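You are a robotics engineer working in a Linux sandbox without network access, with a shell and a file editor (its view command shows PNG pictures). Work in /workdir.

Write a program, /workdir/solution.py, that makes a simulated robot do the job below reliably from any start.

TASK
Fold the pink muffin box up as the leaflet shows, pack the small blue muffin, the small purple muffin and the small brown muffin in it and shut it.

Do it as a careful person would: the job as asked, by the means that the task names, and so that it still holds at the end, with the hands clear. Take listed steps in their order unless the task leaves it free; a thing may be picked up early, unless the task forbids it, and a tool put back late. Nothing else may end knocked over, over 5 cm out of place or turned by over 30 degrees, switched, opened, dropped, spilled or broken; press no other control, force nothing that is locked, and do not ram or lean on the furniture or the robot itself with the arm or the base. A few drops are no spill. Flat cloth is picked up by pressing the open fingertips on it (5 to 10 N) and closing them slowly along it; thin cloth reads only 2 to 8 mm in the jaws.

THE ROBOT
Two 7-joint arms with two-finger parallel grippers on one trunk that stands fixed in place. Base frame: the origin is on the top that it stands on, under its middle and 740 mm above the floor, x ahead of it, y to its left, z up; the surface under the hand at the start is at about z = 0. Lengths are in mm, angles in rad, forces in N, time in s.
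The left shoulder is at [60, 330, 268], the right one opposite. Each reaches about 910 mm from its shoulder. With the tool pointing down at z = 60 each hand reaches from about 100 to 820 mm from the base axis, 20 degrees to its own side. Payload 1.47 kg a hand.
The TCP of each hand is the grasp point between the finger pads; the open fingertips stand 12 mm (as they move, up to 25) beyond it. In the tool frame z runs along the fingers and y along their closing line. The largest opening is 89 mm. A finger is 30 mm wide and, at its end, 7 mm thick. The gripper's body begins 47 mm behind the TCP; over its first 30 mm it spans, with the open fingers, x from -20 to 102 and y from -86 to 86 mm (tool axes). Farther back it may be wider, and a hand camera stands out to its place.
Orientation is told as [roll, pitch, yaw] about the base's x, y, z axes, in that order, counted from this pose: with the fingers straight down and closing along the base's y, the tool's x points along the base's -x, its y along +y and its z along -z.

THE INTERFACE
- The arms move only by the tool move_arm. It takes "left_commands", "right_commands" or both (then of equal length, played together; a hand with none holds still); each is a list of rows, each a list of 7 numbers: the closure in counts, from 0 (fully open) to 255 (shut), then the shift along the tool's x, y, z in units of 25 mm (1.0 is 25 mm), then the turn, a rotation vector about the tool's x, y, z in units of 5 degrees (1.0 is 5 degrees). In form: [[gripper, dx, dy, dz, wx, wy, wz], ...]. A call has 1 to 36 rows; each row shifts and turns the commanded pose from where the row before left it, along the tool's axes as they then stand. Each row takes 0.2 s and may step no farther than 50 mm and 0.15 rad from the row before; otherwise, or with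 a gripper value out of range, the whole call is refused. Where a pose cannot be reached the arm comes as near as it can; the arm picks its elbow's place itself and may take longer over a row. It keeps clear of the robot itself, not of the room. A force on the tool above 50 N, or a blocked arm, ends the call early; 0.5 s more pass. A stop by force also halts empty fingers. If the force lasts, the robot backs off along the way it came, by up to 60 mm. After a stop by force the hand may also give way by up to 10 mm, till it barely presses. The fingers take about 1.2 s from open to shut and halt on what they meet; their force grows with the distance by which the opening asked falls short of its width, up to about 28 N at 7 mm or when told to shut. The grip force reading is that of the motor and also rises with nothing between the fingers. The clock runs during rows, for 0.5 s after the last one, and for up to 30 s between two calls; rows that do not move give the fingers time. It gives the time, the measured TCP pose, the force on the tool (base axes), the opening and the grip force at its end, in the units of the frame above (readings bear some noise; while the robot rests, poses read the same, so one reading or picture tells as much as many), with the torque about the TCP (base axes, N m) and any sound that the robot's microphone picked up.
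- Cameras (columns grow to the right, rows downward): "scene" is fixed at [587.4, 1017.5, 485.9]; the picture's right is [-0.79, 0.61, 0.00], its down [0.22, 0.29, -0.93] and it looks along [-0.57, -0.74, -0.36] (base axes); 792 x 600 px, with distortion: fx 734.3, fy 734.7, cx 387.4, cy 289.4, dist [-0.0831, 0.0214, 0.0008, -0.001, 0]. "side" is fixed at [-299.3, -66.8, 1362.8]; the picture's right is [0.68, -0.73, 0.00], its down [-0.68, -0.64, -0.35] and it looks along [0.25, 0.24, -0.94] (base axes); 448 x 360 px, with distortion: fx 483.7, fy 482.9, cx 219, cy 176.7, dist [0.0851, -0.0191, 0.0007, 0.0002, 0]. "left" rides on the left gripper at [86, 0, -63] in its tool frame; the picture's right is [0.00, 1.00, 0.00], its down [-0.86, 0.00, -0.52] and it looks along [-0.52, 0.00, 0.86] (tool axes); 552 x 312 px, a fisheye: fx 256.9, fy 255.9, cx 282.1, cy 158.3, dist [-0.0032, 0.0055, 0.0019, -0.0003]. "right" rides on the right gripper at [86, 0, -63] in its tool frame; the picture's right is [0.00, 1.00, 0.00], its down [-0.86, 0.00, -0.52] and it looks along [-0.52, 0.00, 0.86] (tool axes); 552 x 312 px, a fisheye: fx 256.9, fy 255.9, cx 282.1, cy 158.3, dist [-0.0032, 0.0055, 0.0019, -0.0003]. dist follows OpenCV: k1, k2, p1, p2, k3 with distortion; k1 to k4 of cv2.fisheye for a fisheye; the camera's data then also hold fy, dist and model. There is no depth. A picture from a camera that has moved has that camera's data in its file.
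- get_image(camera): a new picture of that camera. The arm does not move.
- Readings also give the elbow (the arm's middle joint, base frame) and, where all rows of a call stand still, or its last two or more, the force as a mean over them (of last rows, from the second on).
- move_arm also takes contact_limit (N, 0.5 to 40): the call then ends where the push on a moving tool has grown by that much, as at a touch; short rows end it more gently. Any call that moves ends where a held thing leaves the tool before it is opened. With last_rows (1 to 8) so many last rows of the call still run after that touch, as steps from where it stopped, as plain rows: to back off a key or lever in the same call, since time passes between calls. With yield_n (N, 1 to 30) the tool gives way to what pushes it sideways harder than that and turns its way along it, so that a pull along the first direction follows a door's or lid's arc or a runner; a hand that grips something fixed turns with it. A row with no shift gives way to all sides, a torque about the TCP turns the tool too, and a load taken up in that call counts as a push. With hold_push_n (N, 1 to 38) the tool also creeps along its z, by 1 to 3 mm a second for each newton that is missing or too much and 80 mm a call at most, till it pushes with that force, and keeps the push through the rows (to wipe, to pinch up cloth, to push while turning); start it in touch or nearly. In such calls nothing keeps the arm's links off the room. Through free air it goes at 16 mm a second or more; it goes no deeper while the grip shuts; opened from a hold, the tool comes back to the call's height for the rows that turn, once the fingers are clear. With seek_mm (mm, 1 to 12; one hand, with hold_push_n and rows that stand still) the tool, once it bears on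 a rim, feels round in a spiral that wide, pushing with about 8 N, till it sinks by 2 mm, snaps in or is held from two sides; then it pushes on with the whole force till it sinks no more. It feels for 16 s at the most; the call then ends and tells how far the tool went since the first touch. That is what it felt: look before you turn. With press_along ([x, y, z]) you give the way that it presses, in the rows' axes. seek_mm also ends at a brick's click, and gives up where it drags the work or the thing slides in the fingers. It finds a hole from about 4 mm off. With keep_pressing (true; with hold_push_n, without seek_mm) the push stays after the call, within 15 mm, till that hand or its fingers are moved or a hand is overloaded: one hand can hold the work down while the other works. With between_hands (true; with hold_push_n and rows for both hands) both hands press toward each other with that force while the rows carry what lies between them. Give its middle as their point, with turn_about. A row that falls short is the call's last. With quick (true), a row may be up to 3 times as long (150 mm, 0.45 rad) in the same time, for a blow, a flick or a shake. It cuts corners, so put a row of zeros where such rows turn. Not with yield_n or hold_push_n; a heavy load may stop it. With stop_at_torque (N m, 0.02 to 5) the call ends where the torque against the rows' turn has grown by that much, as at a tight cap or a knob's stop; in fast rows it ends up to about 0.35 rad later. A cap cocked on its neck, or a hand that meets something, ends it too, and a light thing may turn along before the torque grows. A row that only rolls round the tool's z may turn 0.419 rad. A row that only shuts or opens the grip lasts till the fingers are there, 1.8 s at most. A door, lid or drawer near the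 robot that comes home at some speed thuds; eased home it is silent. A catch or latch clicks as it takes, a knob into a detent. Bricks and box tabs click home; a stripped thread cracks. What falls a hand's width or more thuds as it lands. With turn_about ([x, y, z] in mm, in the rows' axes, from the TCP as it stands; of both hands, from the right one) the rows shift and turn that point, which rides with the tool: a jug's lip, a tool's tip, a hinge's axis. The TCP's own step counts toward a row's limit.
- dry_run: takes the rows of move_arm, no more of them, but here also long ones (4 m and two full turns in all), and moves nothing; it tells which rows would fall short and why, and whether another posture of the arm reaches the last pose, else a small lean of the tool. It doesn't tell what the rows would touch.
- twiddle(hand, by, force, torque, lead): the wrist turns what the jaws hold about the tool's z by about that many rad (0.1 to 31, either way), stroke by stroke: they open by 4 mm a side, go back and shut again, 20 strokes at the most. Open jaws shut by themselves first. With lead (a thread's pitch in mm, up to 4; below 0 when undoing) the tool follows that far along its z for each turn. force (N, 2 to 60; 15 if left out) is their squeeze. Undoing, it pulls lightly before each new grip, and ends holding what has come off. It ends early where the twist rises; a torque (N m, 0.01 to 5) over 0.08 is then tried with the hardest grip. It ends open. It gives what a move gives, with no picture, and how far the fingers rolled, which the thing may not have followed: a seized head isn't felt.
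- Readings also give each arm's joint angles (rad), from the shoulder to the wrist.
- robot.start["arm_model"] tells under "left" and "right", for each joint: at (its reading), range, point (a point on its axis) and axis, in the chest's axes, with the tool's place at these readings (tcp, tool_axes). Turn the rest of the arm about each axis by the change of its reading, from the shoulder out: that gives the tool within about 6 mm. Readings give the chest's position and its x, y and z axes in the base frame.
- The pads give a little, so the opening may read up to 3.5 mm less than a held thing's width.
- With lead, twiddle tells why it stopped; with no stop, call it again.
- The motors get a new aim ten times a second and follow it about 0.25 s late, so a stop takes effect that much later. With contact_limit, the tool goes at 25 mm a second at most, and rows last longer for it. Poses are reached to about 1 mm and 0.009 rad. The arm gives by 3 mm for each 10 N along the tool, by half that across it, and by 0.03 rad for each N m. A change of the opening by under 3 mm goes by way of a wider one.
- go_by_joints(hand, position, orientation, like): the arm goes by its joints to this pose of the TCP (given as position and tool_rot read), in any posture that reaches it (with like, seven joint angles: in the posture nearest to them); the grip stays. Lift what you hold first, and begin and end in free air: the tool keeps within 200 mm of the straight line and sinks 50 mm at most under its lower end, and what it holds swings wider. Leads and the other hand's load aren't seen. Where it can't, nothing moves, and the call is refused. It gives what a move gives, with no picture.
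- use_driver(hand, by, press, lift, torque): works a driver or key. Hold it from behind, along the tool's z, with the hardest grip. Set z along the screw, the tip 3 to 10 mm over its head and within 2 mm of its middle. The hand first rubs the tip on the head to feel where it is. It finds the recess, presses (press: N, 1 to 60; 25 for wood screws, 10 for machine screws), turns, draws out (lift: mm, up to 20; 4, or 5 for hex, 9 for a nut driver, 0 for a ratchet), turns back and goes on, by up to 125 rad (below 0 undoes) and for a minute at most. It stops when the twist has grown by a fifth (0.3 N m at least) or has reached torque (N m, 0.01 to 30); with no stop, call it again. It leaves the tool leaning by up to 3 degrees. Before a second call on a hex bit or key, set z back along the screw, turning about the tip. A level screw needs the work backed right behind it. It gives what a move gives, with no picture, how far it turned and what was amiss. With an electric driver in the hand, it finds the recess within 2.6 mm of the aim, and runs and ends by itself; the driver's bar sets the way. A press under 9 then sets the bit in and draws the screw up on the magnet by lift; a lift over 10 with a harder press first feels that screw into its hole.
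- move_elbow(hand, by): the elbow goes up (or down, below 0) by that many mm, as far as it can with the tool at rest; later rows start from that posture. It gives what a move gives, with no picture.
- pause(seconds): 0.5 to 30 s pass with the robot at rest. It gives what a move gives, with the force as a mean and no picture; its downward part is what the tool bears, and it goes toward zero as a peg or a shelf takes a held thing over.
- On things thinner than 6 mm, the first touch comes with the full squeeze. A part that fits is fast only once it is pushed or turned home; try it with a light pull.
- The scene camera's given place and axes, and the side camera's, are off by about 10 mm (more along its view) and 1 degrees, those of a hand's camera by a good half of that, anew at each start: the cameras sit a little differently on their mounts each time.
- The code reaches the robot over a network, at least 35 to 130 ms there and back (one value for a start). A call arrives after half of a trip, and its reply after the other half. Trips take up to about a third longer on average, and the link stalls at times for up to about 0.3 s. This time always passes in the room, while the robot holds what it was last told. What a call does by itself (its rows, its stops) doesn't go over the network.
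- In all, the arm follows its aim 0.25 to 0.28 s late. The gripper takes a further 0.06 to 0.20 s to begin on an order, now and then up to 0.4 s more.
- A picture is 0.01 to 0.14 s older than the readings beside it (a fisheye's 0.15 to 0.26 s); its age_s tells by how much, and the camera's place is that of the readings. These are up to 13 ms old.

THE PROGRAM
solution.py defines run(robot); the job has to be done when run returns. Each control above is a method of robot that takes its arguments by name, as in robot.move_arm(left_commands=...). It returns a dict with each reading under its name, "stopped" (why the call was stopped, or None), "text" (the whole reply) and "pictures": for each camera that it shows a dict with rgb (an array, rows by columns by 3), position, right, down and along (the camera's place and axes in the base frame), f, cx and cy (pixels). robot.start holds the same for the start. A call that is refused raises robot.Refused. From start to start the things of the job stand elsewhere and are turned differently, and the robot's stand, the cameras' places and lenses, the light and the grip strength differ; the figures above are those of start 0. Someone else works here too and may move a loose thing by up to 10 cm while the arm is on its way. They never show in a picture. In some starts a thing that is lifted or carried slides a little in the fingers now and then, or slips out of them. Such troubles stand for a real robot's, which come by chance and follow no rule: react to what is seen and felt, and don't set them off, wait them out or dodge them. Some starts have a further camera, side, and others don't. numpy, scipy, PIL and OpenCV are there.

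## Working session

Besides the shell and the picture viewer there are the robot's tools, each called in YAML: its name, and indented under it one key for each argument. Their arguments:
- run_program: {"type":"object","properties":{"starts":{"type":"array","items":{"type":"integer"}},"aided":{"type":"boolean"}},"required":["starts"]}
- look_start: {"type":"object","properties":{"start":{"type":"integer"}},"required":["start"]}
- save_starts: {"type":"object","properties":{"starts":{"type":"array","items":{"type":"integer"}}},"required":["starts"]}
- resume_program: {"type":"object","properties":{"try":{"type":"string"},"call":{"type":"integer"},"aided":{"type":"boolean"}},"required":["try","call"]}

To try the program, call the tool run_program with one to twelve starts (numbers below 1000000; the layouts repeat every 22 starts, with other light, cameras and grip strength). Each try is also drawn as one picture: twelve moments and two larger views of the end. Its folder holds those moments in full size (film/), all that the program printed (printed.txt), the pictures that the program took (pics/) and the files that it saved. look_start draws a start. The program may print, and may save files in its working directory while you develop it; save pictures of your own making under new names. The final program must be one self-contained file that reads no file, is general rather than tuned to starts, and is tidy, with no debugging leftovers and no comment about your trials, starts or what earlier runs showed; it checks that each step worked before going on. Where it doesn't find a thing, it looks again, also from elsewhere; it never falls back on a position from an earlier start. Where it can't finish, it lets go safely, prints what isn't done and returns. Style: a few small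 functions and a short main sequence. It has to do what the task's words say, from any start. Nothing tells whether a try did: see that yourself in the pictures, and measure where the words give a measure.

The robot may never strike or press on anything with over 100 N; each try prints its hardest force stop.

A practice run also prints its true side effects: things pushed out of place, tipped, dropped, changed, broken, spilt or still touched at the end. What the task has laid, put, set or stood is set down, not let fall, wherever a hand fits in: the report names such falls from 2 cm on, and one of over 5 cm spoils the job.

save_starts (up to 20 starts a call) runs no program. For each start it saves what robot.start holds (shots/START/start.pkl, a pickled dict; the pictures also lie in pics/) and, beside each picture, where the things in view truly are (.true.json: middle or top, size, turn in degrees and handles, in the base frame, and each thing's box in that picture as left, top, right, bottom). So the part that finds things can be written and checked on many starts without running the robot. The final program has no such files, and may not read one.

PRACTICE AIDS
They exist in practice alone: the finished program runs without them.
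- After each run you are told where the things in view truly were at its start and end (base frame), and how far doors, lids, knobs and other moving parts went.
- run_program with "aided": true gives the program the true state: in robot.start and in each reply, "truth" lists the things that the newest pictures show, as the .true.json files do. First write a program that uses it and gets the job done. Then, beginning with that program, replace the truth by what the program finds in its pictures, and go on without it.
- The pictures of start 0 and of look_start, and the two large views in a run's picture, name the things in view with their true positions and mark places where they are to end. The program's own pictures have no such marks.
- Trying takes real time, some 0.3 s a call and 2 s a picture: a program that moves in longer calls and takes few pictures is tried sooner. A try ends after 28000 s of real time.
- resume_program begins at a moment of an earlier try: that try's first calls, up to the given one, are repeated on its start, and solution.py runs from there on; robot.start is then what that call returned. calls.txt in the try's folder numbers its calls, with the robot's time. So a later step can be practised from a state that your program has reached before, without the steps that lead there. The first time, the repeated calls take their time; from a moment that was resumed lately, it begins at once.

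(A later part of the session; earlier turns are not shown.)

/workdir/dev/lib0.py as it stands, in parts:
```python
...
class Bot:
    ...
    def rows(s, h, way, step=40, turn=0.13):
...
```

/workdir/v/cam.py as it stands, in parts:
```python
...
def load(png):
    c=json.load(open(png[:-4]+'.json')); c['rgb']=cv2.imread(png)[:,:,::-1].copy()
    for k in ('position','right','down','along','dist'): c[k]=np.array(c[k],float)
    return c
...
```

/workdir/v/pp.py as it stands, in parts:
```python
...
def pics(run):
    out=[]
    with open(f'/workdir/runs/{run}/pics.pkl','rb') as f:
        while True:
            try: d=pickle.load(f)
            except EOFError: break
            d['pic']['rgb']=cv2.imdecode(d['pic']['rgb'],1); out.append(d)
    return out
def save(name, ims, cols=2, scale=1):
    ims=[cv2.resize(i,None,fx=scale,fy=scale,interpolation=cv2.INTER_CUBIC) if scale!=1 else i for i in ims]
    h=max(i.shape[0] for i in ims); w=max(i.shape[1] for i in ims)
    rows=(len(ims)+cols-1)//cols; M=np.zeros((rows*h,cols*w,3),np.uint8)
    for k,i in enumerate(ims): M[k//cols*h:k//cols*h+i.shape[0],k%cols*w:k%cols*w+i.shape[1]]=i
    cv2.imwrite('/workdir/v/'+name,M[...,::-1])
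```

```bash
cd /workdir; ls runs | tail -30; ls runs/050* ; ls v | head -80; cat v/pp.py v/cam.py
```

```text
046_start3
047_start0
047_start3
048_start0
048_start1
048_start12
048_start3
048_start5
048_start6
048_start7
048_start9
049_start0
049_start1
049_start12
049_start3
049_start5
049_start6
049_start7
049_start9
050_start0
050_start1
050_start12
050_start16
050_start2
050_start3
050_start4
050_start5
050_start6
050_start7
050_start9
runs/050_start0:
calls.txt
film
film.png
log.txt
pics
pics.pkl
printed.txt
rec.pkl
solution.py

runs/050_start1:
calls.txt
film
film.png
log.txt
pics
pics.pkl
printed.txt
rec.pkl
solution.py

runs/050_start12:
calls.txt
film
film.png
log.txt
pics
pics.pkl
printed.txt
rec.pkl
solution.py

runs/050_start16:
calls.txt
film
film.png
log.txt
pics
pics.pkl
printed.txt
rec.pkl
solution.py

runs/050_start2:
calls.txt
film
film.png
log.txt
pics
pics.pkl
printed.txt
rec.pkl
solution.py

runs/050_start3:
calls.txt
film
film.png
log.txt
pics
pics.pkl
printed.txt
rec.pkl
solution.py

runs/050_start4:
calls.txt
film
film.png
log.txt
pics
pics.pkl
printed.txt
rec.pkl
solution.py

runs/050_start5:
calls.txt
film
film.png
log.txt
pics
pics.pkl
printed.txt
rec.pkl
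solution.py

runs/050_start6:
calls.txt
film
film.png
log.txt
pics
pics.pkl
printed.txt
rec.pkl
solution.py

runs/050_start7:
calls.txt
film
film.png
log.txt
pics
pics.pkl
printed.txt
rec.pkl
solution.py

runs/050_start9:
calls.txt
film
film.png
log.txt
pics
pics.pkl
printed.txt
rec.pkl
solution.py
a.png
cam.py
gripper.png
kin.py
leaflet.png
m.png
mont.py
pp.py
scenes.png
sides.png
import pickle, cv2, numpy as np
def pics(run):
    out=[]
    with open(f'/workdir/runs/{run}/pics.pkl','rb') as f:
        while True:
            try: d=pickle.load(f)
            except EOFError: break
            d['pic']['rgb']=cv2.imdecode(d['pic']['rgb'],1); out.append(d)
    return out
def save(name, ims, cols=2, scale=1):
    ims=[cv2.resize(i,None,fx=scale,fy=scale,interpolation=cv2.INTER_CUBIC) if scale!=1 else i for i in ims]
    h=max(i.shape[0] for i in ims); w=max(i.shape[1] for i in ims)
    rows=(len(ims)+cols-1)//cols; M=np.zeros((rows*h,cols*w,3),np.uint8)
    for k,i in enumerate(ims): M[k//cols*h:k//cols*h+i.shape[0],k%cols*w:k%cols*w+i.shape[1]]=i
    cv2.imwrite('/workdir/v/'+name,M[...,::-1])
import json, cv2, numpy as np
def load(png):
    c=json.load(open(png[:-4]+'.json')); c['rgb']=cv2.imread(png)[:,:,::-1].copy()
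    for k in ('position','right','down','along','dist'): c[k]=np.array(c[k],float)
    return c
def project(c,P):
    P=np.asarray(P,float)-c['position']
    x,y,z=P@c['right'],P@c['down'],P@c['along']
    d=c['dist']
    if c['model']=='fisheye':
        r=np.hypot(x,y)+1e-9; t=np.arctan2(r,z); td=t*(1+d[0]*t**2+d[1]*t**4+d[2]*t**6+d[3]*t**8)
        u,v=x/r*td,y/r*td
    else:
        z=np.maximum(z,1e-6);a,b=x/z,y/z;r2=np.minimum(a*a+b*b,2);k=1+d[0]*r2+d[1]*r2**2+d[4]*r2**3
        u=a*k+2*d[2]*a*b+d[3]*(r2+2*a*a);v=b*k+d[2]*(r2+2*b*b)+2*d[3]*a*b
    return np.stack([c['f']*u+c['cx'],c['fy']*v+c['cy']],-1)
def plane(c,o,ex,ey,w,h,s):
    X,Y=np.meshgrid(np.arange(int(w*s))/s,np.arange(int(h*s))/s)
    P=np.array(o)+X[...,None]*np.array(ex)+Y[...,None]*np.array(ey)
    uv=project(c,P).astype(np.float32)
    return cv2.remap(c['rgb'],uv[...,0],uv[...,1],cv2.INTER_CUBIC)[:,:,::-1].copy()
```

View /workdir/v/leaflet.png

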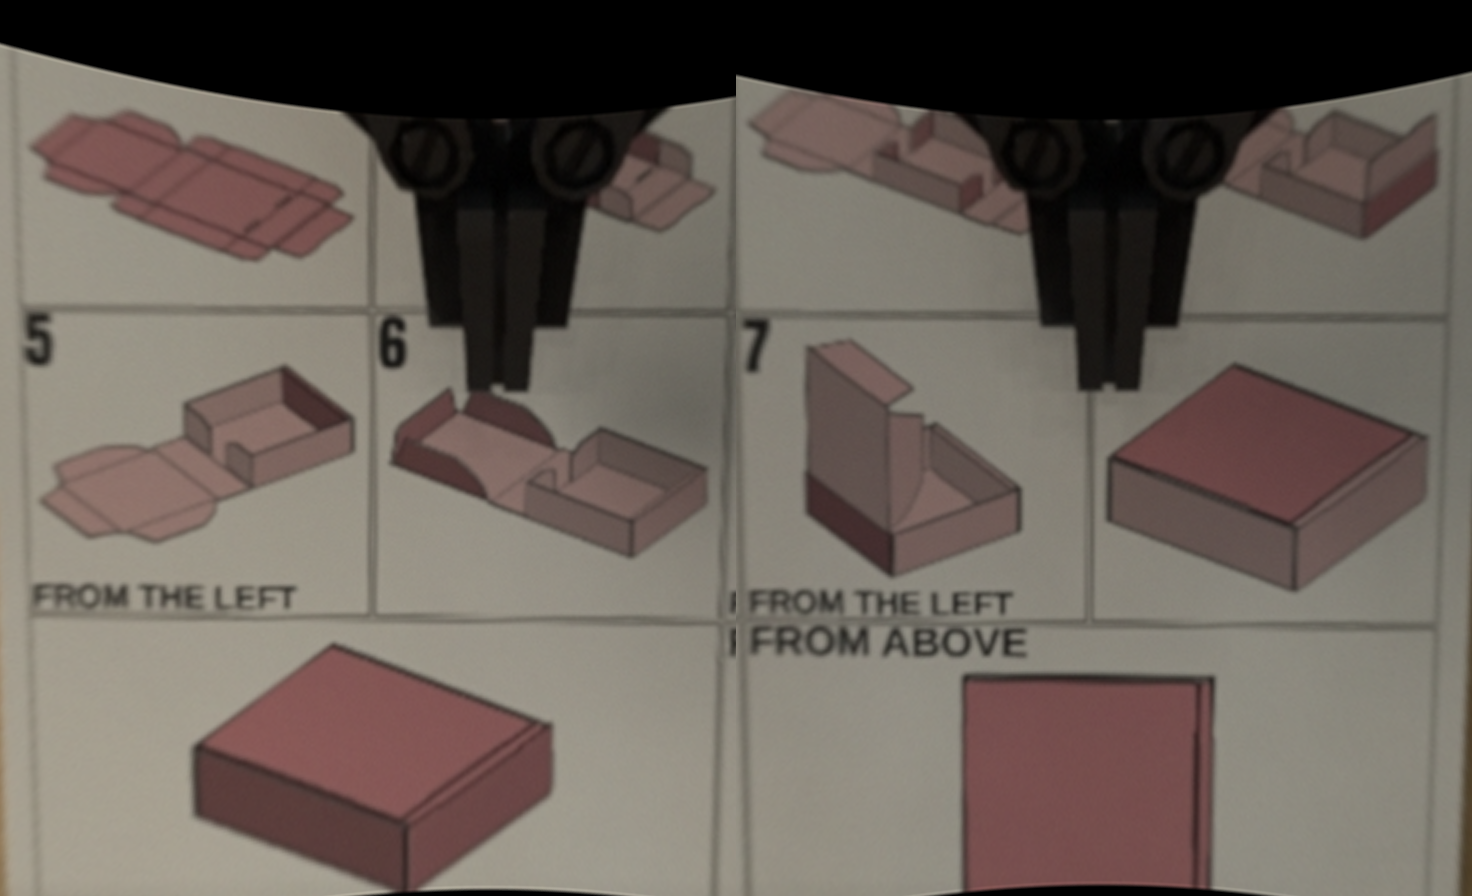

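```bash
cd /workdir; for s in 4 0 1 9; do echo "== $s"; sed -n '/raise_back_wall/,$p' runs/050_start$s/log.txt | cut -c1-170 | grep -v -e GAP -e touch_down -e ' rise ' -e ' see ' | grep -v -e muffin -e swing_to | head -48; done; cat runs/050_start4/printed.txt | tail -30
```

```text
== 4
#334 raise_back_wall L[324.3 259.3 118. ] w0 |
#337 hold_down L[330.8 255.4 7.5] w0 F[0 0 7] | B(330,231 y1.0)
#338 hold_down L[330.9 255.3 7.4] w0 F[-2 -1 14] | B(331,231 y1.0)
#339 raise_back_wall R[336.8 -56.5 95.5] w40 |
#340 raise_back_wall R[333.7 -55.9 15.6] w40 F[1 1 0] |
#341 raise_back_wall R[335.8 -55.2 15.4] w3 F[0 2 0] | FL89
#342 raise_back_wall R[336.3 32.6 171.7] w3 F[ 0 1 -3] | B(331,230 y1.0) LID10 FL80
#343 raise_back_wall R[336.3 32.3 172.6] w36 | BW10
#344 raise_back_wall R[334.2 -19.6 195.1] w36 | FL84
#345 get_behind_lid R[337.6 -80.5 168.7] w0 |
#346 get_behind_lid R[336.1 -38.8 13.2] w0 | B(331,231 y1.0) LID0 FL104
#347 sweep_lid R[331. 189.9 173.2] w0 | B(332,231 y1.0) LID21 FL91
#348 sweep_lid R[336. 1.1 114.2] w0 | LID6
#349 raise_back_wall R[336.3 -70.4 169. ] w0 | BW37
#351 park R[ 431.8 -258.4 105.8] w0 |
#355 main pic left |
#357 main pic left |
#367 main pic left |
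#377 main pic left |
#386 park R[ 430.5 -253.9 106. ] w0 |
#389 shut_lid L[335.4 307.7 122. ] w0 |
#392 hold_down L[327. 307.5 55.6] w0 F[2 2 5] | B(331,232 y1.0) BW36 FW90 bl(332,199,20) br(365,255,20) pu(297,253,20)
#393 hold_down L[326.8 307.3 54.6] w0 F[-2 1 13] | pu(298,253,20)
#394 get_behind_lid R[339.8 -80.8 169.9] w0 |
#395 get_behind_lid R[335.8 -21.4 72.3] w0 |
#396 sweep_lid R[332.2 188. 173.8] w0 | LID20
#397 sweep_lid R[330.4 219. 145.4] w0 | LID38
#398 sweep_lid R[331.1 236. 116.6] w0 | LW88 LID54 RW88
#399 sweep_lid R[332.7 247.6 96.5] w0 F[ 1 -2 3] | FW89 LID66 FL100
#400 sweep_lid R[331.6 253.3 78.3] w0 | LID76 FL106
#401 shut_lid L[331. 339.1 82.7] w0 | FL97 bl(333,199,20)
#402 shut_lid R[331. 255.8 54. ] w0 | LID90 FL91
#403 shut_lid R[331. 255.9 53.8] w0 |
#404 shut_lid R[333.2 254.9 64.7] w0 |
#405 shut_lid L[329.9 360.5 149.3] w0 |
#407 main pic scene |
#408 park R[ 431.4 -253. 103.7] w0 |
#411 restore L[430.8 233.8 110.9] w70 |
#412 restore L[428.9 232.9 26.4] w70 |
#413 restore L[329.4 196.8 25.5] w70 | B(236,200 y0.0) BW86 LBE89 LID77 RBE89 bl(237,167,20) br(270,223,20) pu(203,222,20)
#414 restore L[338.3 197. 118.6] w70 | B(236,201 y1.0) BW50 LW87 LID50 RW87 bl(238,168,20) br(270,225,20) pu(203,223,20)
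#416 go_by_joints joints left [ 4. -38. 19. 147. 12. 70. 14.] -> [ 25. -36. 1. 147. 0. 69. 25.] |
#418 restore L[481.4 64.5 299.8] w70 |
#419 restore pic left |
#420 restore L[704.4 67.1 242.8] w70 |
#421 restore L[521.7 67.9 243.7] w70 F[1 0 2] | leaf(436,62 y-89)
#422 restore L[531.5 69.2 300.4] w70 |
#423 main pic scene |
== 0
#330 raise_back_wall L[329.3 260.4 118.6] w0 |
#333 hold_down L[330.9 255.7 7.7] w0 F[ 2 -1 6] | B(330,230 y0.0)
#334 hold_down L[330.9 255.7 7.4] w0 F[-1 -3 14] |
#335 raise_back_wall R[330.6 -58.2 92.8] w40 |
#336 raise_back_wall R[331.9 -58.1 14.6] w40 |
#337 raise_back_wall R[331.5 -55.6 16.2] w3 F[0 2 0] | FL89
#338 raise_back_wall R[330.8 33.3 172.7] w3 F[-1 1 -3] | LID9 FL80
#339 raise_back_wall R[330.8 33.5 173.9] w36 | BW10
#340 raise_back_wall R[330.4 -20. 196.8] w36 | FL84
#341 get_behind_lid R[329.4 -80. 170.5] w0 |
#342 get_behind_lid R[331.6 -43.9 12.1] w0 F[ -1 -11 2] | B(331,235 y0.0) LID-2 FL91
#343 sweep_lid R[331.9 188.1 171.6] w0 F[ 0 -1 1] | LID19 FL78
#344 sweep_lid R[330.4 1.5 116. ] w0 | LID5
#345 raise_back_wall R[330.1 -69.9 170.7] w0 | BW37
#347 park R[ 429.6 -249.9 107.8] w0 |
#351 main pic left |
#353 main pic left |
#363 main pic left |
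#373 main pic left |
#382 park R[ 429.8 -251.6 106.6] w0 |
#385 shut_lid L[331.3 317.1 118.5] w0 |
TROUBLE packed the left hand found nothing to rest on
#388 stage pic scene |
#389 stage R[ 429.9 -251.2 106.3] w0 |
#391 stage L[330.4 307.7 56.7] w0 |
#393 stage L[332.6 437.3 169.4] w0 |
#394 main pic scene |
#395 park R[ 429.7 -253.1 104.6] w0 |
#398 restore L[429.2 236.3 110.1] w70 |
#399 restore L[431.9 236.2 27. ] w70 F[-1 1 1] |
#400 restore L[317.8 193.8 25.9] w70 | B(225,202 y0.0) BW35 bl(194,226,20) br(226,169,20) pu(257,224,20)
#401 restore L[328.3 195.3 115.8] w70 |
#403 go_by_joints joints left [ 8. -41. 16. 149. 10. 71. 17.] -> [ 26. -39. 1. 149. 0. 70. 27.] |
#405 restore L[479.8 119.7 300.5] w70 |
#406 restore pic left |
#407 restore L[707.7 124.2 244.9] w70 |
#408 restore L[513.7 118.1 240.7] w70 F[1 0 2] | leaf(427,119 y-92)
#409 restore L[526.5 115.4 297. ] w70 |
#410 main pic scene |
END 767.1
== 1
#315 raise_back_wall L[332.2 259. 119. ] w0 |
#318 hold_down L[331.9 255.2 7.7] w0 F[ 2 -1 6] | B(332,231 y0.0)
#319 hold_down L[331.9 255.2 7.5] w0 F[-1 -1 14] |
#320 raise_back_wall R[334.1 -58.1 93.5] w40 |
#321 raise_back_wall R[331.4 -56.3 16.7] w40 |
#322 raise_back_wall R[331.5 -54.8 16.9] w3 F[0 2 0] | FL89
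#323 raise_back_wall R[330.5 32.5 171.6] w3 F[ 2 1 -2] | B(331,230 y0.0) LID10 FL81
#324 raise_back_wall R[329.6 33.3 171.9] w36 | BW10 LID-3
#325 raise_back_wall R[329.9 -20.6 195.8] w36 | FL87
#326 get_behind_lid R[331.6 -81.9 170.3] w0 |
#327 get_behind_lid R[330.7 -38.7 12.2] w0 F[ 0 -2 1] | B(332,231 y0.0) LID0 FL105
#328 sweep_lid R[332.5 189.5 172.5] w0 | LID21 FL90
#329 sweep_lid R[330.9 3.2 115.2] w0 | LID6
#330 raise_back_wall R[333.1 -71.3 170.2] w0 | BW37
#332 park R[ 432.8 -251.1 104.6] w0 |
#336 main pic left |
#338 main pic left |
#348 main pic left |
#358 main pic left |
#367 park R[ 431.3 -251.2 104.6] w0 |
#370 shut_lid L[331.4 312.3 119.9] w0 |
#373 hold_down L[331.3 304.3 55.5] w0 F[2 0 6] | B(331,232 y0.0) BW36 bl(332,197,20) br(363,254,20) pu(300,256,20)
#374 hold_down L[331.1 304.1 54.7] w0 F[ 0 -1 13] |
#375 get_behind_lid R[332.4 -80.8 171.9] w0 |
#376 get_behind_lid R[332.6 -20.3 73.1] w0 |
#377 sweep_lid R[332.5 190.4 173. ] w0 | LID21 pu(300,257,20)
#378 sweep_lid R[331.4 221. 144. ] w0 | LID39
#379 sweep_lid R[333.2 236.7 141.8] w0 F[ -7 -21 33] | B(333,234 y0.0 t3) FW90 IW92 LW64 LS89 LID42 RFE91 RW65 WT87 bl(334,200,25) br(365,257,22) pu(302,259,22)
#380 sweep_lid R[336.5 237.9 139.1] w0 F[ 0 -5 4] row 4: the force on the tool passed its limit at 61 N (the readings are from after the stop) | B(336,241 y1.0) IW94 LW60
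TROUBLE packed the right hand was stopped in row 4 (right hand): the force on the tool passed its limit at 61 N (the readings are from after the stop); the commanded pose
#381 stage pic scene | br(368,264,20)
#382 stage R[336.6 237.9 139. ] w0 F[-1 -3 4] | RW60
#384 stage L[334.3 311.4 56.2] w0 F[-2 1 5] |
#386 stage L[333.6 440.5 166.5] w0 | LBE94 RBE94
#387 main pic scene |
#388 park R[ 428.7 -253.3 105.4] w0 | LBE91 RBE92
#391 restore L[436. 241.8 109.5] w70 |
#392 restore L[437. 241.9 25.7] w70 |
#393 restore L[299.4 195. 26.8] w70 | B(206,202 y0.0) BW42 LBE90 bl(207,167,20) br(238,225,20) pu(176,227,20)
#394 restore L[308.8 194.8 117.7] w70 |
#396 go_by_joints joints left [ 10. -44. 16. 151. 11. 73. 18.] -> [ 28. -43. 1. 151. 1. 72. 28.] |
#398 restore L[480.9 111.8 300.2] w70 |
#399 restore pic left |
#400 restore L[705.5 108.3 244.3] w70 |
#401 restore L[493. 112. 242.6] w70 F[ 3 -1 4] | leaf(407,109 y-89)
#402 restore L[505.7 112. 298.3] w70 |
#403 main pic scene |
END 756.9
== 9
#325 raise_back_wall L[330.8 260.5 119. ] w0 F[-1 0 -2] |
#328 hold_down L[330.8 254.8 7.6] w0 F[ 2 -1 6] |
#329 hold_down L[330.8 254.8 7.4] w0 F[-1 -2 14] |
#330 raise_back_wall R[333.3 -55. 97.5] w40 |
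#331 raise_back_wall R[332.1 -56.4 14.1] w40 |
#332 raise_back_wall R[331.7 -55.5 14.5] w3 F[0 2 0] | FL89
#333 raise_back_wall R[327.9 30.1 170.4] w3 F[ 1 0 -3] | B(330,229 y-1.0) LID9 FL81
#334 raise_back_wall R[327.9 30.3 171.6] w36 | B(330,230 y-1.0) BW10 LID-3
#335 raise_back_wall R[329.4 -21.3 192.9] w36 | FL85
#336 get_behind_lid R[331.4 -81.3 168. ] w0 |
#337 get_behind_lid R[331.4 -37.2 13.7] w0 | B(331,234 y-1.0) LID0 FL102
#338 sweep_lid R[329.7 187.9 173. ] w0 | B(331,233 y-1.0) LID20 FL93
#339 sweep_lid R[331.3 3.6 115.9] w0 | LID6
#340 raise_back_wall R[330.7 -70. 170. ] w0 | BW37
#342 park R[ 430.6 -252.5 108.3] w0 | BW36
#346 main pic left |
#348 main pic left |
#358 main pic left |
#368 main pic left |
#377 park R[ 430.4 -252.7 106.9] w0 |
#380 shut_lid L[332. 313.3 118.9] w0 |
#383 hold_down L[331.5 309.6 55.5] w0 F[ 3 -2 7] | B(330,234 y-1.0) bl(362,256,20) br(329,199,20) pu(298,257,20)
#384 hold_down L[331.5 309.7 54.8] w0 F[ 0 -1 13] | B(330,234 y0.0)
#385 get_behind_lid R[326. -79. 174.2] w0 | B(330,234 y-1.0)
#386 get_behind_lid R[327.2 -18.8 72.4] w0 |
#387 sweep_lid R[330.7 191.7 171.7] w0 | LID20
#388 sweep_lid R[331.1 222.5 143.4] w0 | LID39
#389 sweep_lid R[333.3 239.3 138.1] w0 F[-1 -7 15] | B(331,236 y0.0 t2) FW90 IW97 LW57 LS89 LID44 RW57 WT82 bl(363,258,22) br(330,201,24) pu(299,259,22)
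#390 sweep_lid R[332.3 250.3 99.3] w0 F[-1 -2 6] | B(332,236 y0.0) LW21 LID63 FL95 RW21 bl(363,257,20) br(330,200,20) pu(299,258,20)
#391 sweep_lid R[332.4 255.6 81.3] w0 F[0 1 4] | LW8 LID74 FL106 RW8
#392 shut_lid L[334.3 341.1 82.9] w0 | B(331,235 y0.0) LW7 LID75 FL98 RW7
#393 shut_lid R[332.1 258.7 58.3] w0 F[ 0 -1 5] | LW-13 LID87 FL93 RW-13
#394 shut_lid R[332. 258.8 58. ] w0 F[ 0 -1 5] | LW-14 RW-14
#395 shut_lid R[330.5 257.1 68.2] w0 | LW-4 LID82 FL96 RW-4
#396 shut_lid L[331.9 364.2 150.2] w0 |
#398 main pic scene |
#399 park R[ 432.7 -250.7 105.8] w0 | LID48
#402 restore L[430.5 234. 110. ] w70 | BW49
#403 restore L[430.3 232.6 24.3] w70 |
#404 restore L[303.1 190.3 26. ] w70 | B(209,200 y0.0) BW48 LID47 bl(242,222,20) br(209,165,20) pu(178,224,20)
#405 restore L[312.7 188.7 116.4] w70 | FL93 bl(241,222,20) br(208,165,20)
#407 go_by_joints joints left [ 11. -43. 15. 150. 11. 73. 18.] -> [ 28. -42. 1. 150. 1. 72. 28.] |
#409 restore L[478.6 230.3 299.8] w70 |
#410 restore pic left |
#411 restore L[707.1 229.3 244. ] w70 |
#412 restore L[513.2 220.8 243. ] w70 | leaf(429,235 y-96)
#413 restore L[525.4 219.1 299.9] w70 | leaf(428,236 y-96)
#414 main pic scene |
```

```bash
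cd /workdir; sed -n '/#400 /,$p' runs/050_start4/log.txt | cut -c1-200; python3 - <<'E'
import pickle
f=open('runs/050_start4/rec.pkl','rb')
while True:
    try: n,r=pickle.load(f)
    except EOFError: break
    if 399<=n<=416:
        T={t['name'].replace('pink muffin box','B').strip():t for t in r.get('truth',[])}
        print(n, r.get('clock'), {k[2:]:round(t['now'],1) for k,t in T.items() if 'now' in t and k[2:] in('lid','back wall','lid flap','left lid wing','right lid wing')})
E
```

```text
#400 sweep_lid R[331.6 253.3 78.3] w0 | LID76 FL106
#401 shut_lid L[331. 339.1 82.7] w0 | FL97 bl(333,199,20)
#402 shut_lid R[331. 255.8 54. ] w0 | LID90 FL91
#403 shut_lid R[331. 255.9 53.8] w0 |
#404 shut_lid R[333.2 254.9 64.7] w0 |
#405 shut_lid L[329.9 360.5 149.3] w0 |
#406 rise R[332.3 256.3 150.2] w0 |
#407 main pic scene |
#408 park R[ 431.4 -253. 103.7] w0 |
#409 see L[414.7 232.3 212.5] w0 | BW90
#410 see pic left |
#411 restore L[430.8 233.8 110.9] w70 |
#412 restore L[428.9 232.9 26.4] w70 |
#413 restore L[329.4 196.8 25.5] w70 | B(236,200 y0.0) BW86 LBE89 LID77 RBE89 bl(237,167,20) br(270,223,20) pu(203,222,20)
#414 restore L[338.3 197. 118.6] w70 | B(236,201 y1.0) BW50 LW87 LID50 RW87 bl(238,168,20) br(270,225,20) pu(203,223,20)
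#415 see L[323.5 201.4 214.4] w0 |
#416 go_by_joints joints left [ 4. -38. 19. 147. 12. 70. 14.] -> [ 25. -36. 1. 147. 0. 69. 25.] |
#417 see pic left |
#418 restore L[481.4 64.5 299.8] w70 |
#419 restore pic left |
#420 restore L[704.4 67.1 242.8] w70 |
#421 restore L[521.7 67.9 243.7] w70 F[1 0 2] | leaf(436,62 y-89)
#422 restore L[531.5 69.2 300.4] w70 |
#423 main pic scene |
END 781.1
399 739.2 {'lid flap': 99.9, 'lid': 65.8, 'left lid wing': 87.7, 'right lid wing': 87.7}
400 740.9 {'lid flap': 106.5, 'lid': 76.3, 'left lid wing': 87.8, 'right lid wing': 87.8}
401 742.9 {'lid': 76.5, 'lid flap': 97.4, 'left lid wing': 87.8, 'right lid wing': 87.8}
402 745.5 {'lid': 90.2, 'lid flap': 90.7, 'left lid wing': 87.9, 'right lid wing': 87.9}
403 746.8 {'lid': 90.3, 'lid flap': 90.6, 'left lid wing': 87.9, 'right lid wing': 87.9}
404 749.0 {'lid': 90.3, 'lid flap': 90.6, 'left lid wing': 87.9, 'right lid wing': 87.9}
405 750.0 {'lid': 90.3, 'lid flap': 90.6, 'left lid wing': 87.9, 'right lid wing': 87.9}
406 751.8 {'lid': 90.3, 'lid flap': 90.6, 'left lid wing': 87.9, 'right lid wing': 87.9}
407 None {'lid': 90.3, 'lid flap': 90.6, 'left lid wing': 87.9, 'right lid wing': 87.9}
408 755.0 {'lid flap': 90.6, 'lid': 90.3, 'left lid wing': 87.9, 'right lid wing': 87.9}
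409 757.2 {'lid': 90.3, 'left lid wing': 87.9, 'lid flap': 90.6, 'back wall': 90.4, 'right lid wing': 87.9}
410 None {'lid': 90.3, 'left lid wing': 87.9, 'lid flap': 90.6, 'back wall': 90.4, 'right lid wing': 87.9}
411 761.3 {'left lid wing': 87.9, 'lid': 90.3, 'lid flap': 90.6, 'back wall': 90.4}
412 762.3 {'left lid wing': 87.9, 'lid': 90.3, 'lid flap': 90.6, 'back wall': 90.4}
413 764.5 {'left lid wing': 87.9, 'lid': 77.3, 'lid flap': 90.8, 'back wall': 85.9}
414 765.8 {'left lid wing': 87.2, 'lid flap': 90.7, 'lid': 50.1, 'back wall': 49.7, 'right lid wing': 87.2}
415 769.1 {'lid flap': 90.7, 'left lid wing': 87.2, 'lid': 50.1, 'right lid wing': 87.2, 'back wall': 49.7}
416 770.3 {'lid flap': 90.7, 'left lid wing': 87.2, 'lid': 50.1, 'right lid wing': 87.2, 'back wall': 49.7}
```

```bash
cd /workdir; python3 - <<'E'
import pickle,pprint
f=open('runs/050_start4/rec.pkl','rb')
while True:
    try: n,r=pickle.load(f)
    except EOFError: break
    if n==407:
        for t in r['truth']: print(t)
E
python3 - <<'E'
import sys; sys.path.insert(0,'/workdir/v')
from pp import *
P=pics('050_start4')
print([(p['n'],p['camera'],p['tag']) for p in P])
save('a.png',[p['pic']['rgb'] for p in P if p['tag'] in('shut','pushed','end')],2,1)
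E
```

```text
{'name': 'pink muffin box', 'centre': [331.0, 232.0, 2.0], 'size': [153.0, 163.0, 3.0], 'yaw': -179.0, 'tilt': 0, 'foot_top_z': [0.0, 3.0]}
{'name': 'small blue muffin', 'centre': [333.0, 199.0, 20.0], 'size': [54.0, 54.0, 33.0], 'yaw': 164.0, 'tilt': 0, 'foot_top_z': [3.0, 36.0]}
{'name': 'pink muffin box inside', 'top': [331.0, 230.0, 3.0], 'size': [126.0, 126.0], 'yaw': -179.0}
{'name': 'small purple muffin', 'centre': [298.0, 253.0, 20.0], 'size': [54.0, 54.0, 33.0], 'yaw': -41.0, 'tilt': 0, 'foot_top_z': [3.0, 36.0]}
{'name': 'small brown muffin', 'centre': [365.0, 255.0, 20.0], 'size': [54.0, 54.0, 33.0], 'yaw': 14.0, 'tilt': 0, 'foot_top_z': [3.0, 36.0]}
{'name': 'pink muffin box lid', 'centre': [331.0, 227.0, 52.0], 'moves': 'turns', 'axis': [-1.0, -0.02, 0.0], 'pivot': [333.0, 151.0, 53.0], 'now': 90.3, 'shut_open': [90.0, 0.0]}
{'name': 'pink muffin box wall top', 'centre': [330.0, 311.0, 53.0], 'moves': 'turns', 'axis': [1.0, 0.02, 0.0], 'pivot': [330.0, 314.0, 53.0], 'now': 88.9, 'shut_open': [90.0, 0.0]}
{'name': 'pink muffin box lid flap', 'centre': [330.0, 303.0, 30.0], 'handles': [[330.0, 303.0, 16.0]], 'moves': 'turns', 'axis': [-1.0, -0.02, 0.0], 'pivot': [330.0, 304.0, 51.0], 'now': 90.6, 'shut_open': [90.0, 0.0]}
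{'name': 'pink muffin box front wall', 'centre': [330.0, 314.0, 27.0], 'moves': 'turns', 'axis': [1.0, 0.02, 0.0], 'pivot': [330.0, 314.0, 2.0], 'now': 89.4, 'shut_open': [90.0, 0.0]}
{'name': 'pink muffin box inner wall', 'centre': [330.0, 307.0, 27.0], 'handles': [[330.0, 306.0, 10.0]], 'moves': 'turns', 'axis': [1.0, 0.02, 0.0], 'pivot': [330.0, 307.0, 53.0], 'now': 90.3, 'shut_open': [90.0, 0.0]}
{'name': 'pink muffin box left lid wing', 'centre': [404.0, 232.0, 32.0], 'handles': [[404.0, 243.0, 16.0]], 'moves': 'turns', 'axis': [-0.02, 1.0, -0.01], 'pivot': [403.0, 229.0, 52.0], 'now': 87.9, 'shut_open': [90.0, 0.0]}
{'name': 'pink muffin box right lid wing', 'centre': [259.0, 229.0, 32.0], 'handles': [[258.0, 241.0, 16.0]], 'moves': 'turns', 'axis': [0.02, -1.0, 0.01], 'pivot': [259.0, 226.0, 52.0], 'now': 87.9, 'shut_open': [90.0, 0.0]}
{'name': 'pink muffin box left front ear', 'centre': [378.0, 311.0, 27.0], 'handles': [[355.0, 311.0, 17.0]], 'moves': 'turns', 'axis': [0.01, 0.0, 1.0], 'pivot': [407.0, 311.0, 28.0], 'now': 89.6, 'shut_open': [90.0, 0.0]}
{'name': 'pink muffin box right front ear', 'centre': [283.0, 310.0, 27.0], 'handles': [[305.0, 310.0, 23.0]], 'moves': 'turns', 'axis': [0.01, 0.0, -1.0], 'pivot': [253.0, 309.0, 28.0], 'now': 89.6, 'shut_open': [90.0, 0.0]}
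{'name': 'pink muffin box left side', 'centre': [408.0, 233.0, 27.0], 'moves': 'turns', 'axis': [0.02, -1.0, 0.0], 'pivot': [408.0, 233.0, 2.0], 'now': 89.6, 'shut_open': [90.0, 0.0]}
{'name': 'pink muffin box right side', 'centre': [255.0, 231.0, 27.0], 'moves': 'turns', 'axis': [-0.02, 1.0, 0.0], 'pivot': [255.0, 231.0, 2.0], 'now': 89.6, 'shut_open': [90.0, 0.0]}
[(5, 'right', 'leaflet'), (7, 'right', 'first'), (13, 'right', 'drag'), (29, 'right', 'drag'), (45, 'right', 'drag'), (53, 'right', 'drag'), (59, 'left', 'cal'), (61, 'left', 'cal'), (65, 'left', 'flat'), (96, 'left', 'far side'), (105, 'left', 'carried'), (144, 'left', 'near side'), (177, 'left', 'ears'), (229, 'scene', 'tabs'), (234, 'scene', 'front'), (238, 'left', 'front'), (248, 'left', 'carried'), (277, 'left', 'far wing'), (306, 'left', 'near wing'), (333, 'left', 'flap'), (353, 'left', 'back wall'), (355, 'left', 'muffins'), (357, 'left', 'muffin'), (367, 'left', 'muffin'), (377, 'left', 'muffin'), (388, 'left', 'packed'), (407, 'scene', 'shut'), (410, 'left', 'shut'), (417, 'left', 'pushed'), (419, 'left', 'leaflet2'), (423, 'scene', 'end')]
```

```bash
cd /workdir; cat > dev/lid.py <<'E'
import pickle,sys,glob
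def recs(run):
    f=open(run+'/rec.pkl','rb')
    while True:
        try: yield pickle.load(f)
        except EOFError: return
for run in sorted(glob.glob('/workdir/runs/'+sys.argv[1])):
    try: R=list(recs(run))
    except Exception as e: continue
    S={}; rows=[]
    for n,r in R:
        for t in r.get('truth',[]):
            if 'now' in t: S[t['name'][16:]]=t['now']
        rows.append((n,r.get('clock'),dict(S)))
    hi=[i for i,(n,c,s) in enumerate(rows) if s.get('lid',0)>80]
    if hi:
        print(run)
        last=None
        for n,c,s in rows[max(hi[0]-2,0):]:
            cur=[s.get(k) for k in ('lid','back wall','lid flap','left lid wing','right lid wing','left side','right side')]
            if cur!=last: print('  ',n,c,cur)
            last=cur
E
python3 dev/lid.py '0*'
```

```text
/workdir/runs/050_start2
   388 723.0 [73.8, 36.6, 115.5, 8.0, 8.0, 88.9, 88.9]
   389 725.0 [75.0, 36.6, 97.9, 6.8, 6.8, 88.9, 88.9]
   390 727.6 [88.1, 36.6, 92.7, -15.3, -15.2, 88.9, 88.9]
   391 728.8 [88.5, 36.6, 92.7, -16.3, -16.3, 89.0, 89.0]
   392 731.3 [82.5, 36.6, 95.7, -5.4, -5.4, 89.0, 89.0]
   393 732.3 [82.4, 90.5, 95.7, -5.3, -5.3, 89.0, 89.0]
   394 733.7 [66.9, 90.5, 93.2, 7.9, 7.7, 89.0, 89.0]
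   396 736.8 [49.4, 90.5, 93.1, 8.0, 7.8, 89.0, 88.9]
   399 741.7 [49.4, 49.7, 93.1, 8.0, 7.8, 89.0, 88.9]
   401 745.9 [48.5, 48.8, 93.1, 8.0, 7.8, 89.3, 88.9]
/workdir/runs/050_start4
   400 740.9 [76.3, 36.4, 106.5, 87.8, 87.8, 89.6, 89.6]
   401 742.9 [76.5, 36.4, 97.4, 87.8, 87.8, 89.6, 89.6]
   402 745.5 [90.2, 36.4, 90.7, 87.9, 87.9, 89.6, 89.6]
   403 746.8 [90.3, 36.4, 90.6, 87.9, 87.9, 89.6, 89.6]
   409 757.2 [90.3, 90.4, 90.6, 87.9, 87.9, 89.6, 89.6]
   413 764.5 [77.3, 85.9, 90.8, 87.9, 87.9, 89.9, 89.6]
   414 765.8 [50.1, 49.7, 90.7, 87.2, 87.2, 89.9, 89.6]
/workdir/runs/050_start9
   391 737.8 [73.7, 36.2, 105.7, 8.1, 8.1, 88.8, 88.8]
   392 739.8 [74.6, 36.2, 97.9, 7.3, 7.3, 88.8, 88.8]
   393 742.4 [87.2, 36.2, 93.1, -13.1, -13.1, 88.7, 88.7]
   394 743.6 [87.4, 36.2, 93.1, -13.7, -13.8, 88.8, 88.8]
   395 746.0 [81.9, 36.2, 96.0, -4.1, -4.1, 88.8, 88.8]
   396 747.0 [81.9, 36.2, 96.0, -4.0, -4.0, 88.8, 88.8]
   397 748.5 [66.5, 36.2, 93.5, 9.1, 9.2, 88.8, 88.8]
   399 751.6 [48.5, 36.2, 93.5, 9.2, 9.3, 88.8, 88.8]
   402 757.9 [48.5, 49.4, 93.5, 9.2, 9.3, 88.8, 88.8]
   404 761.5 [47.1, 48.0, 93.5, 9.2, 9.3, 89.0, 88.8]
   405 762.7 [47.1, 48.0, 93.4, 9.2, 9.3, 89.0, 88.8]
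```

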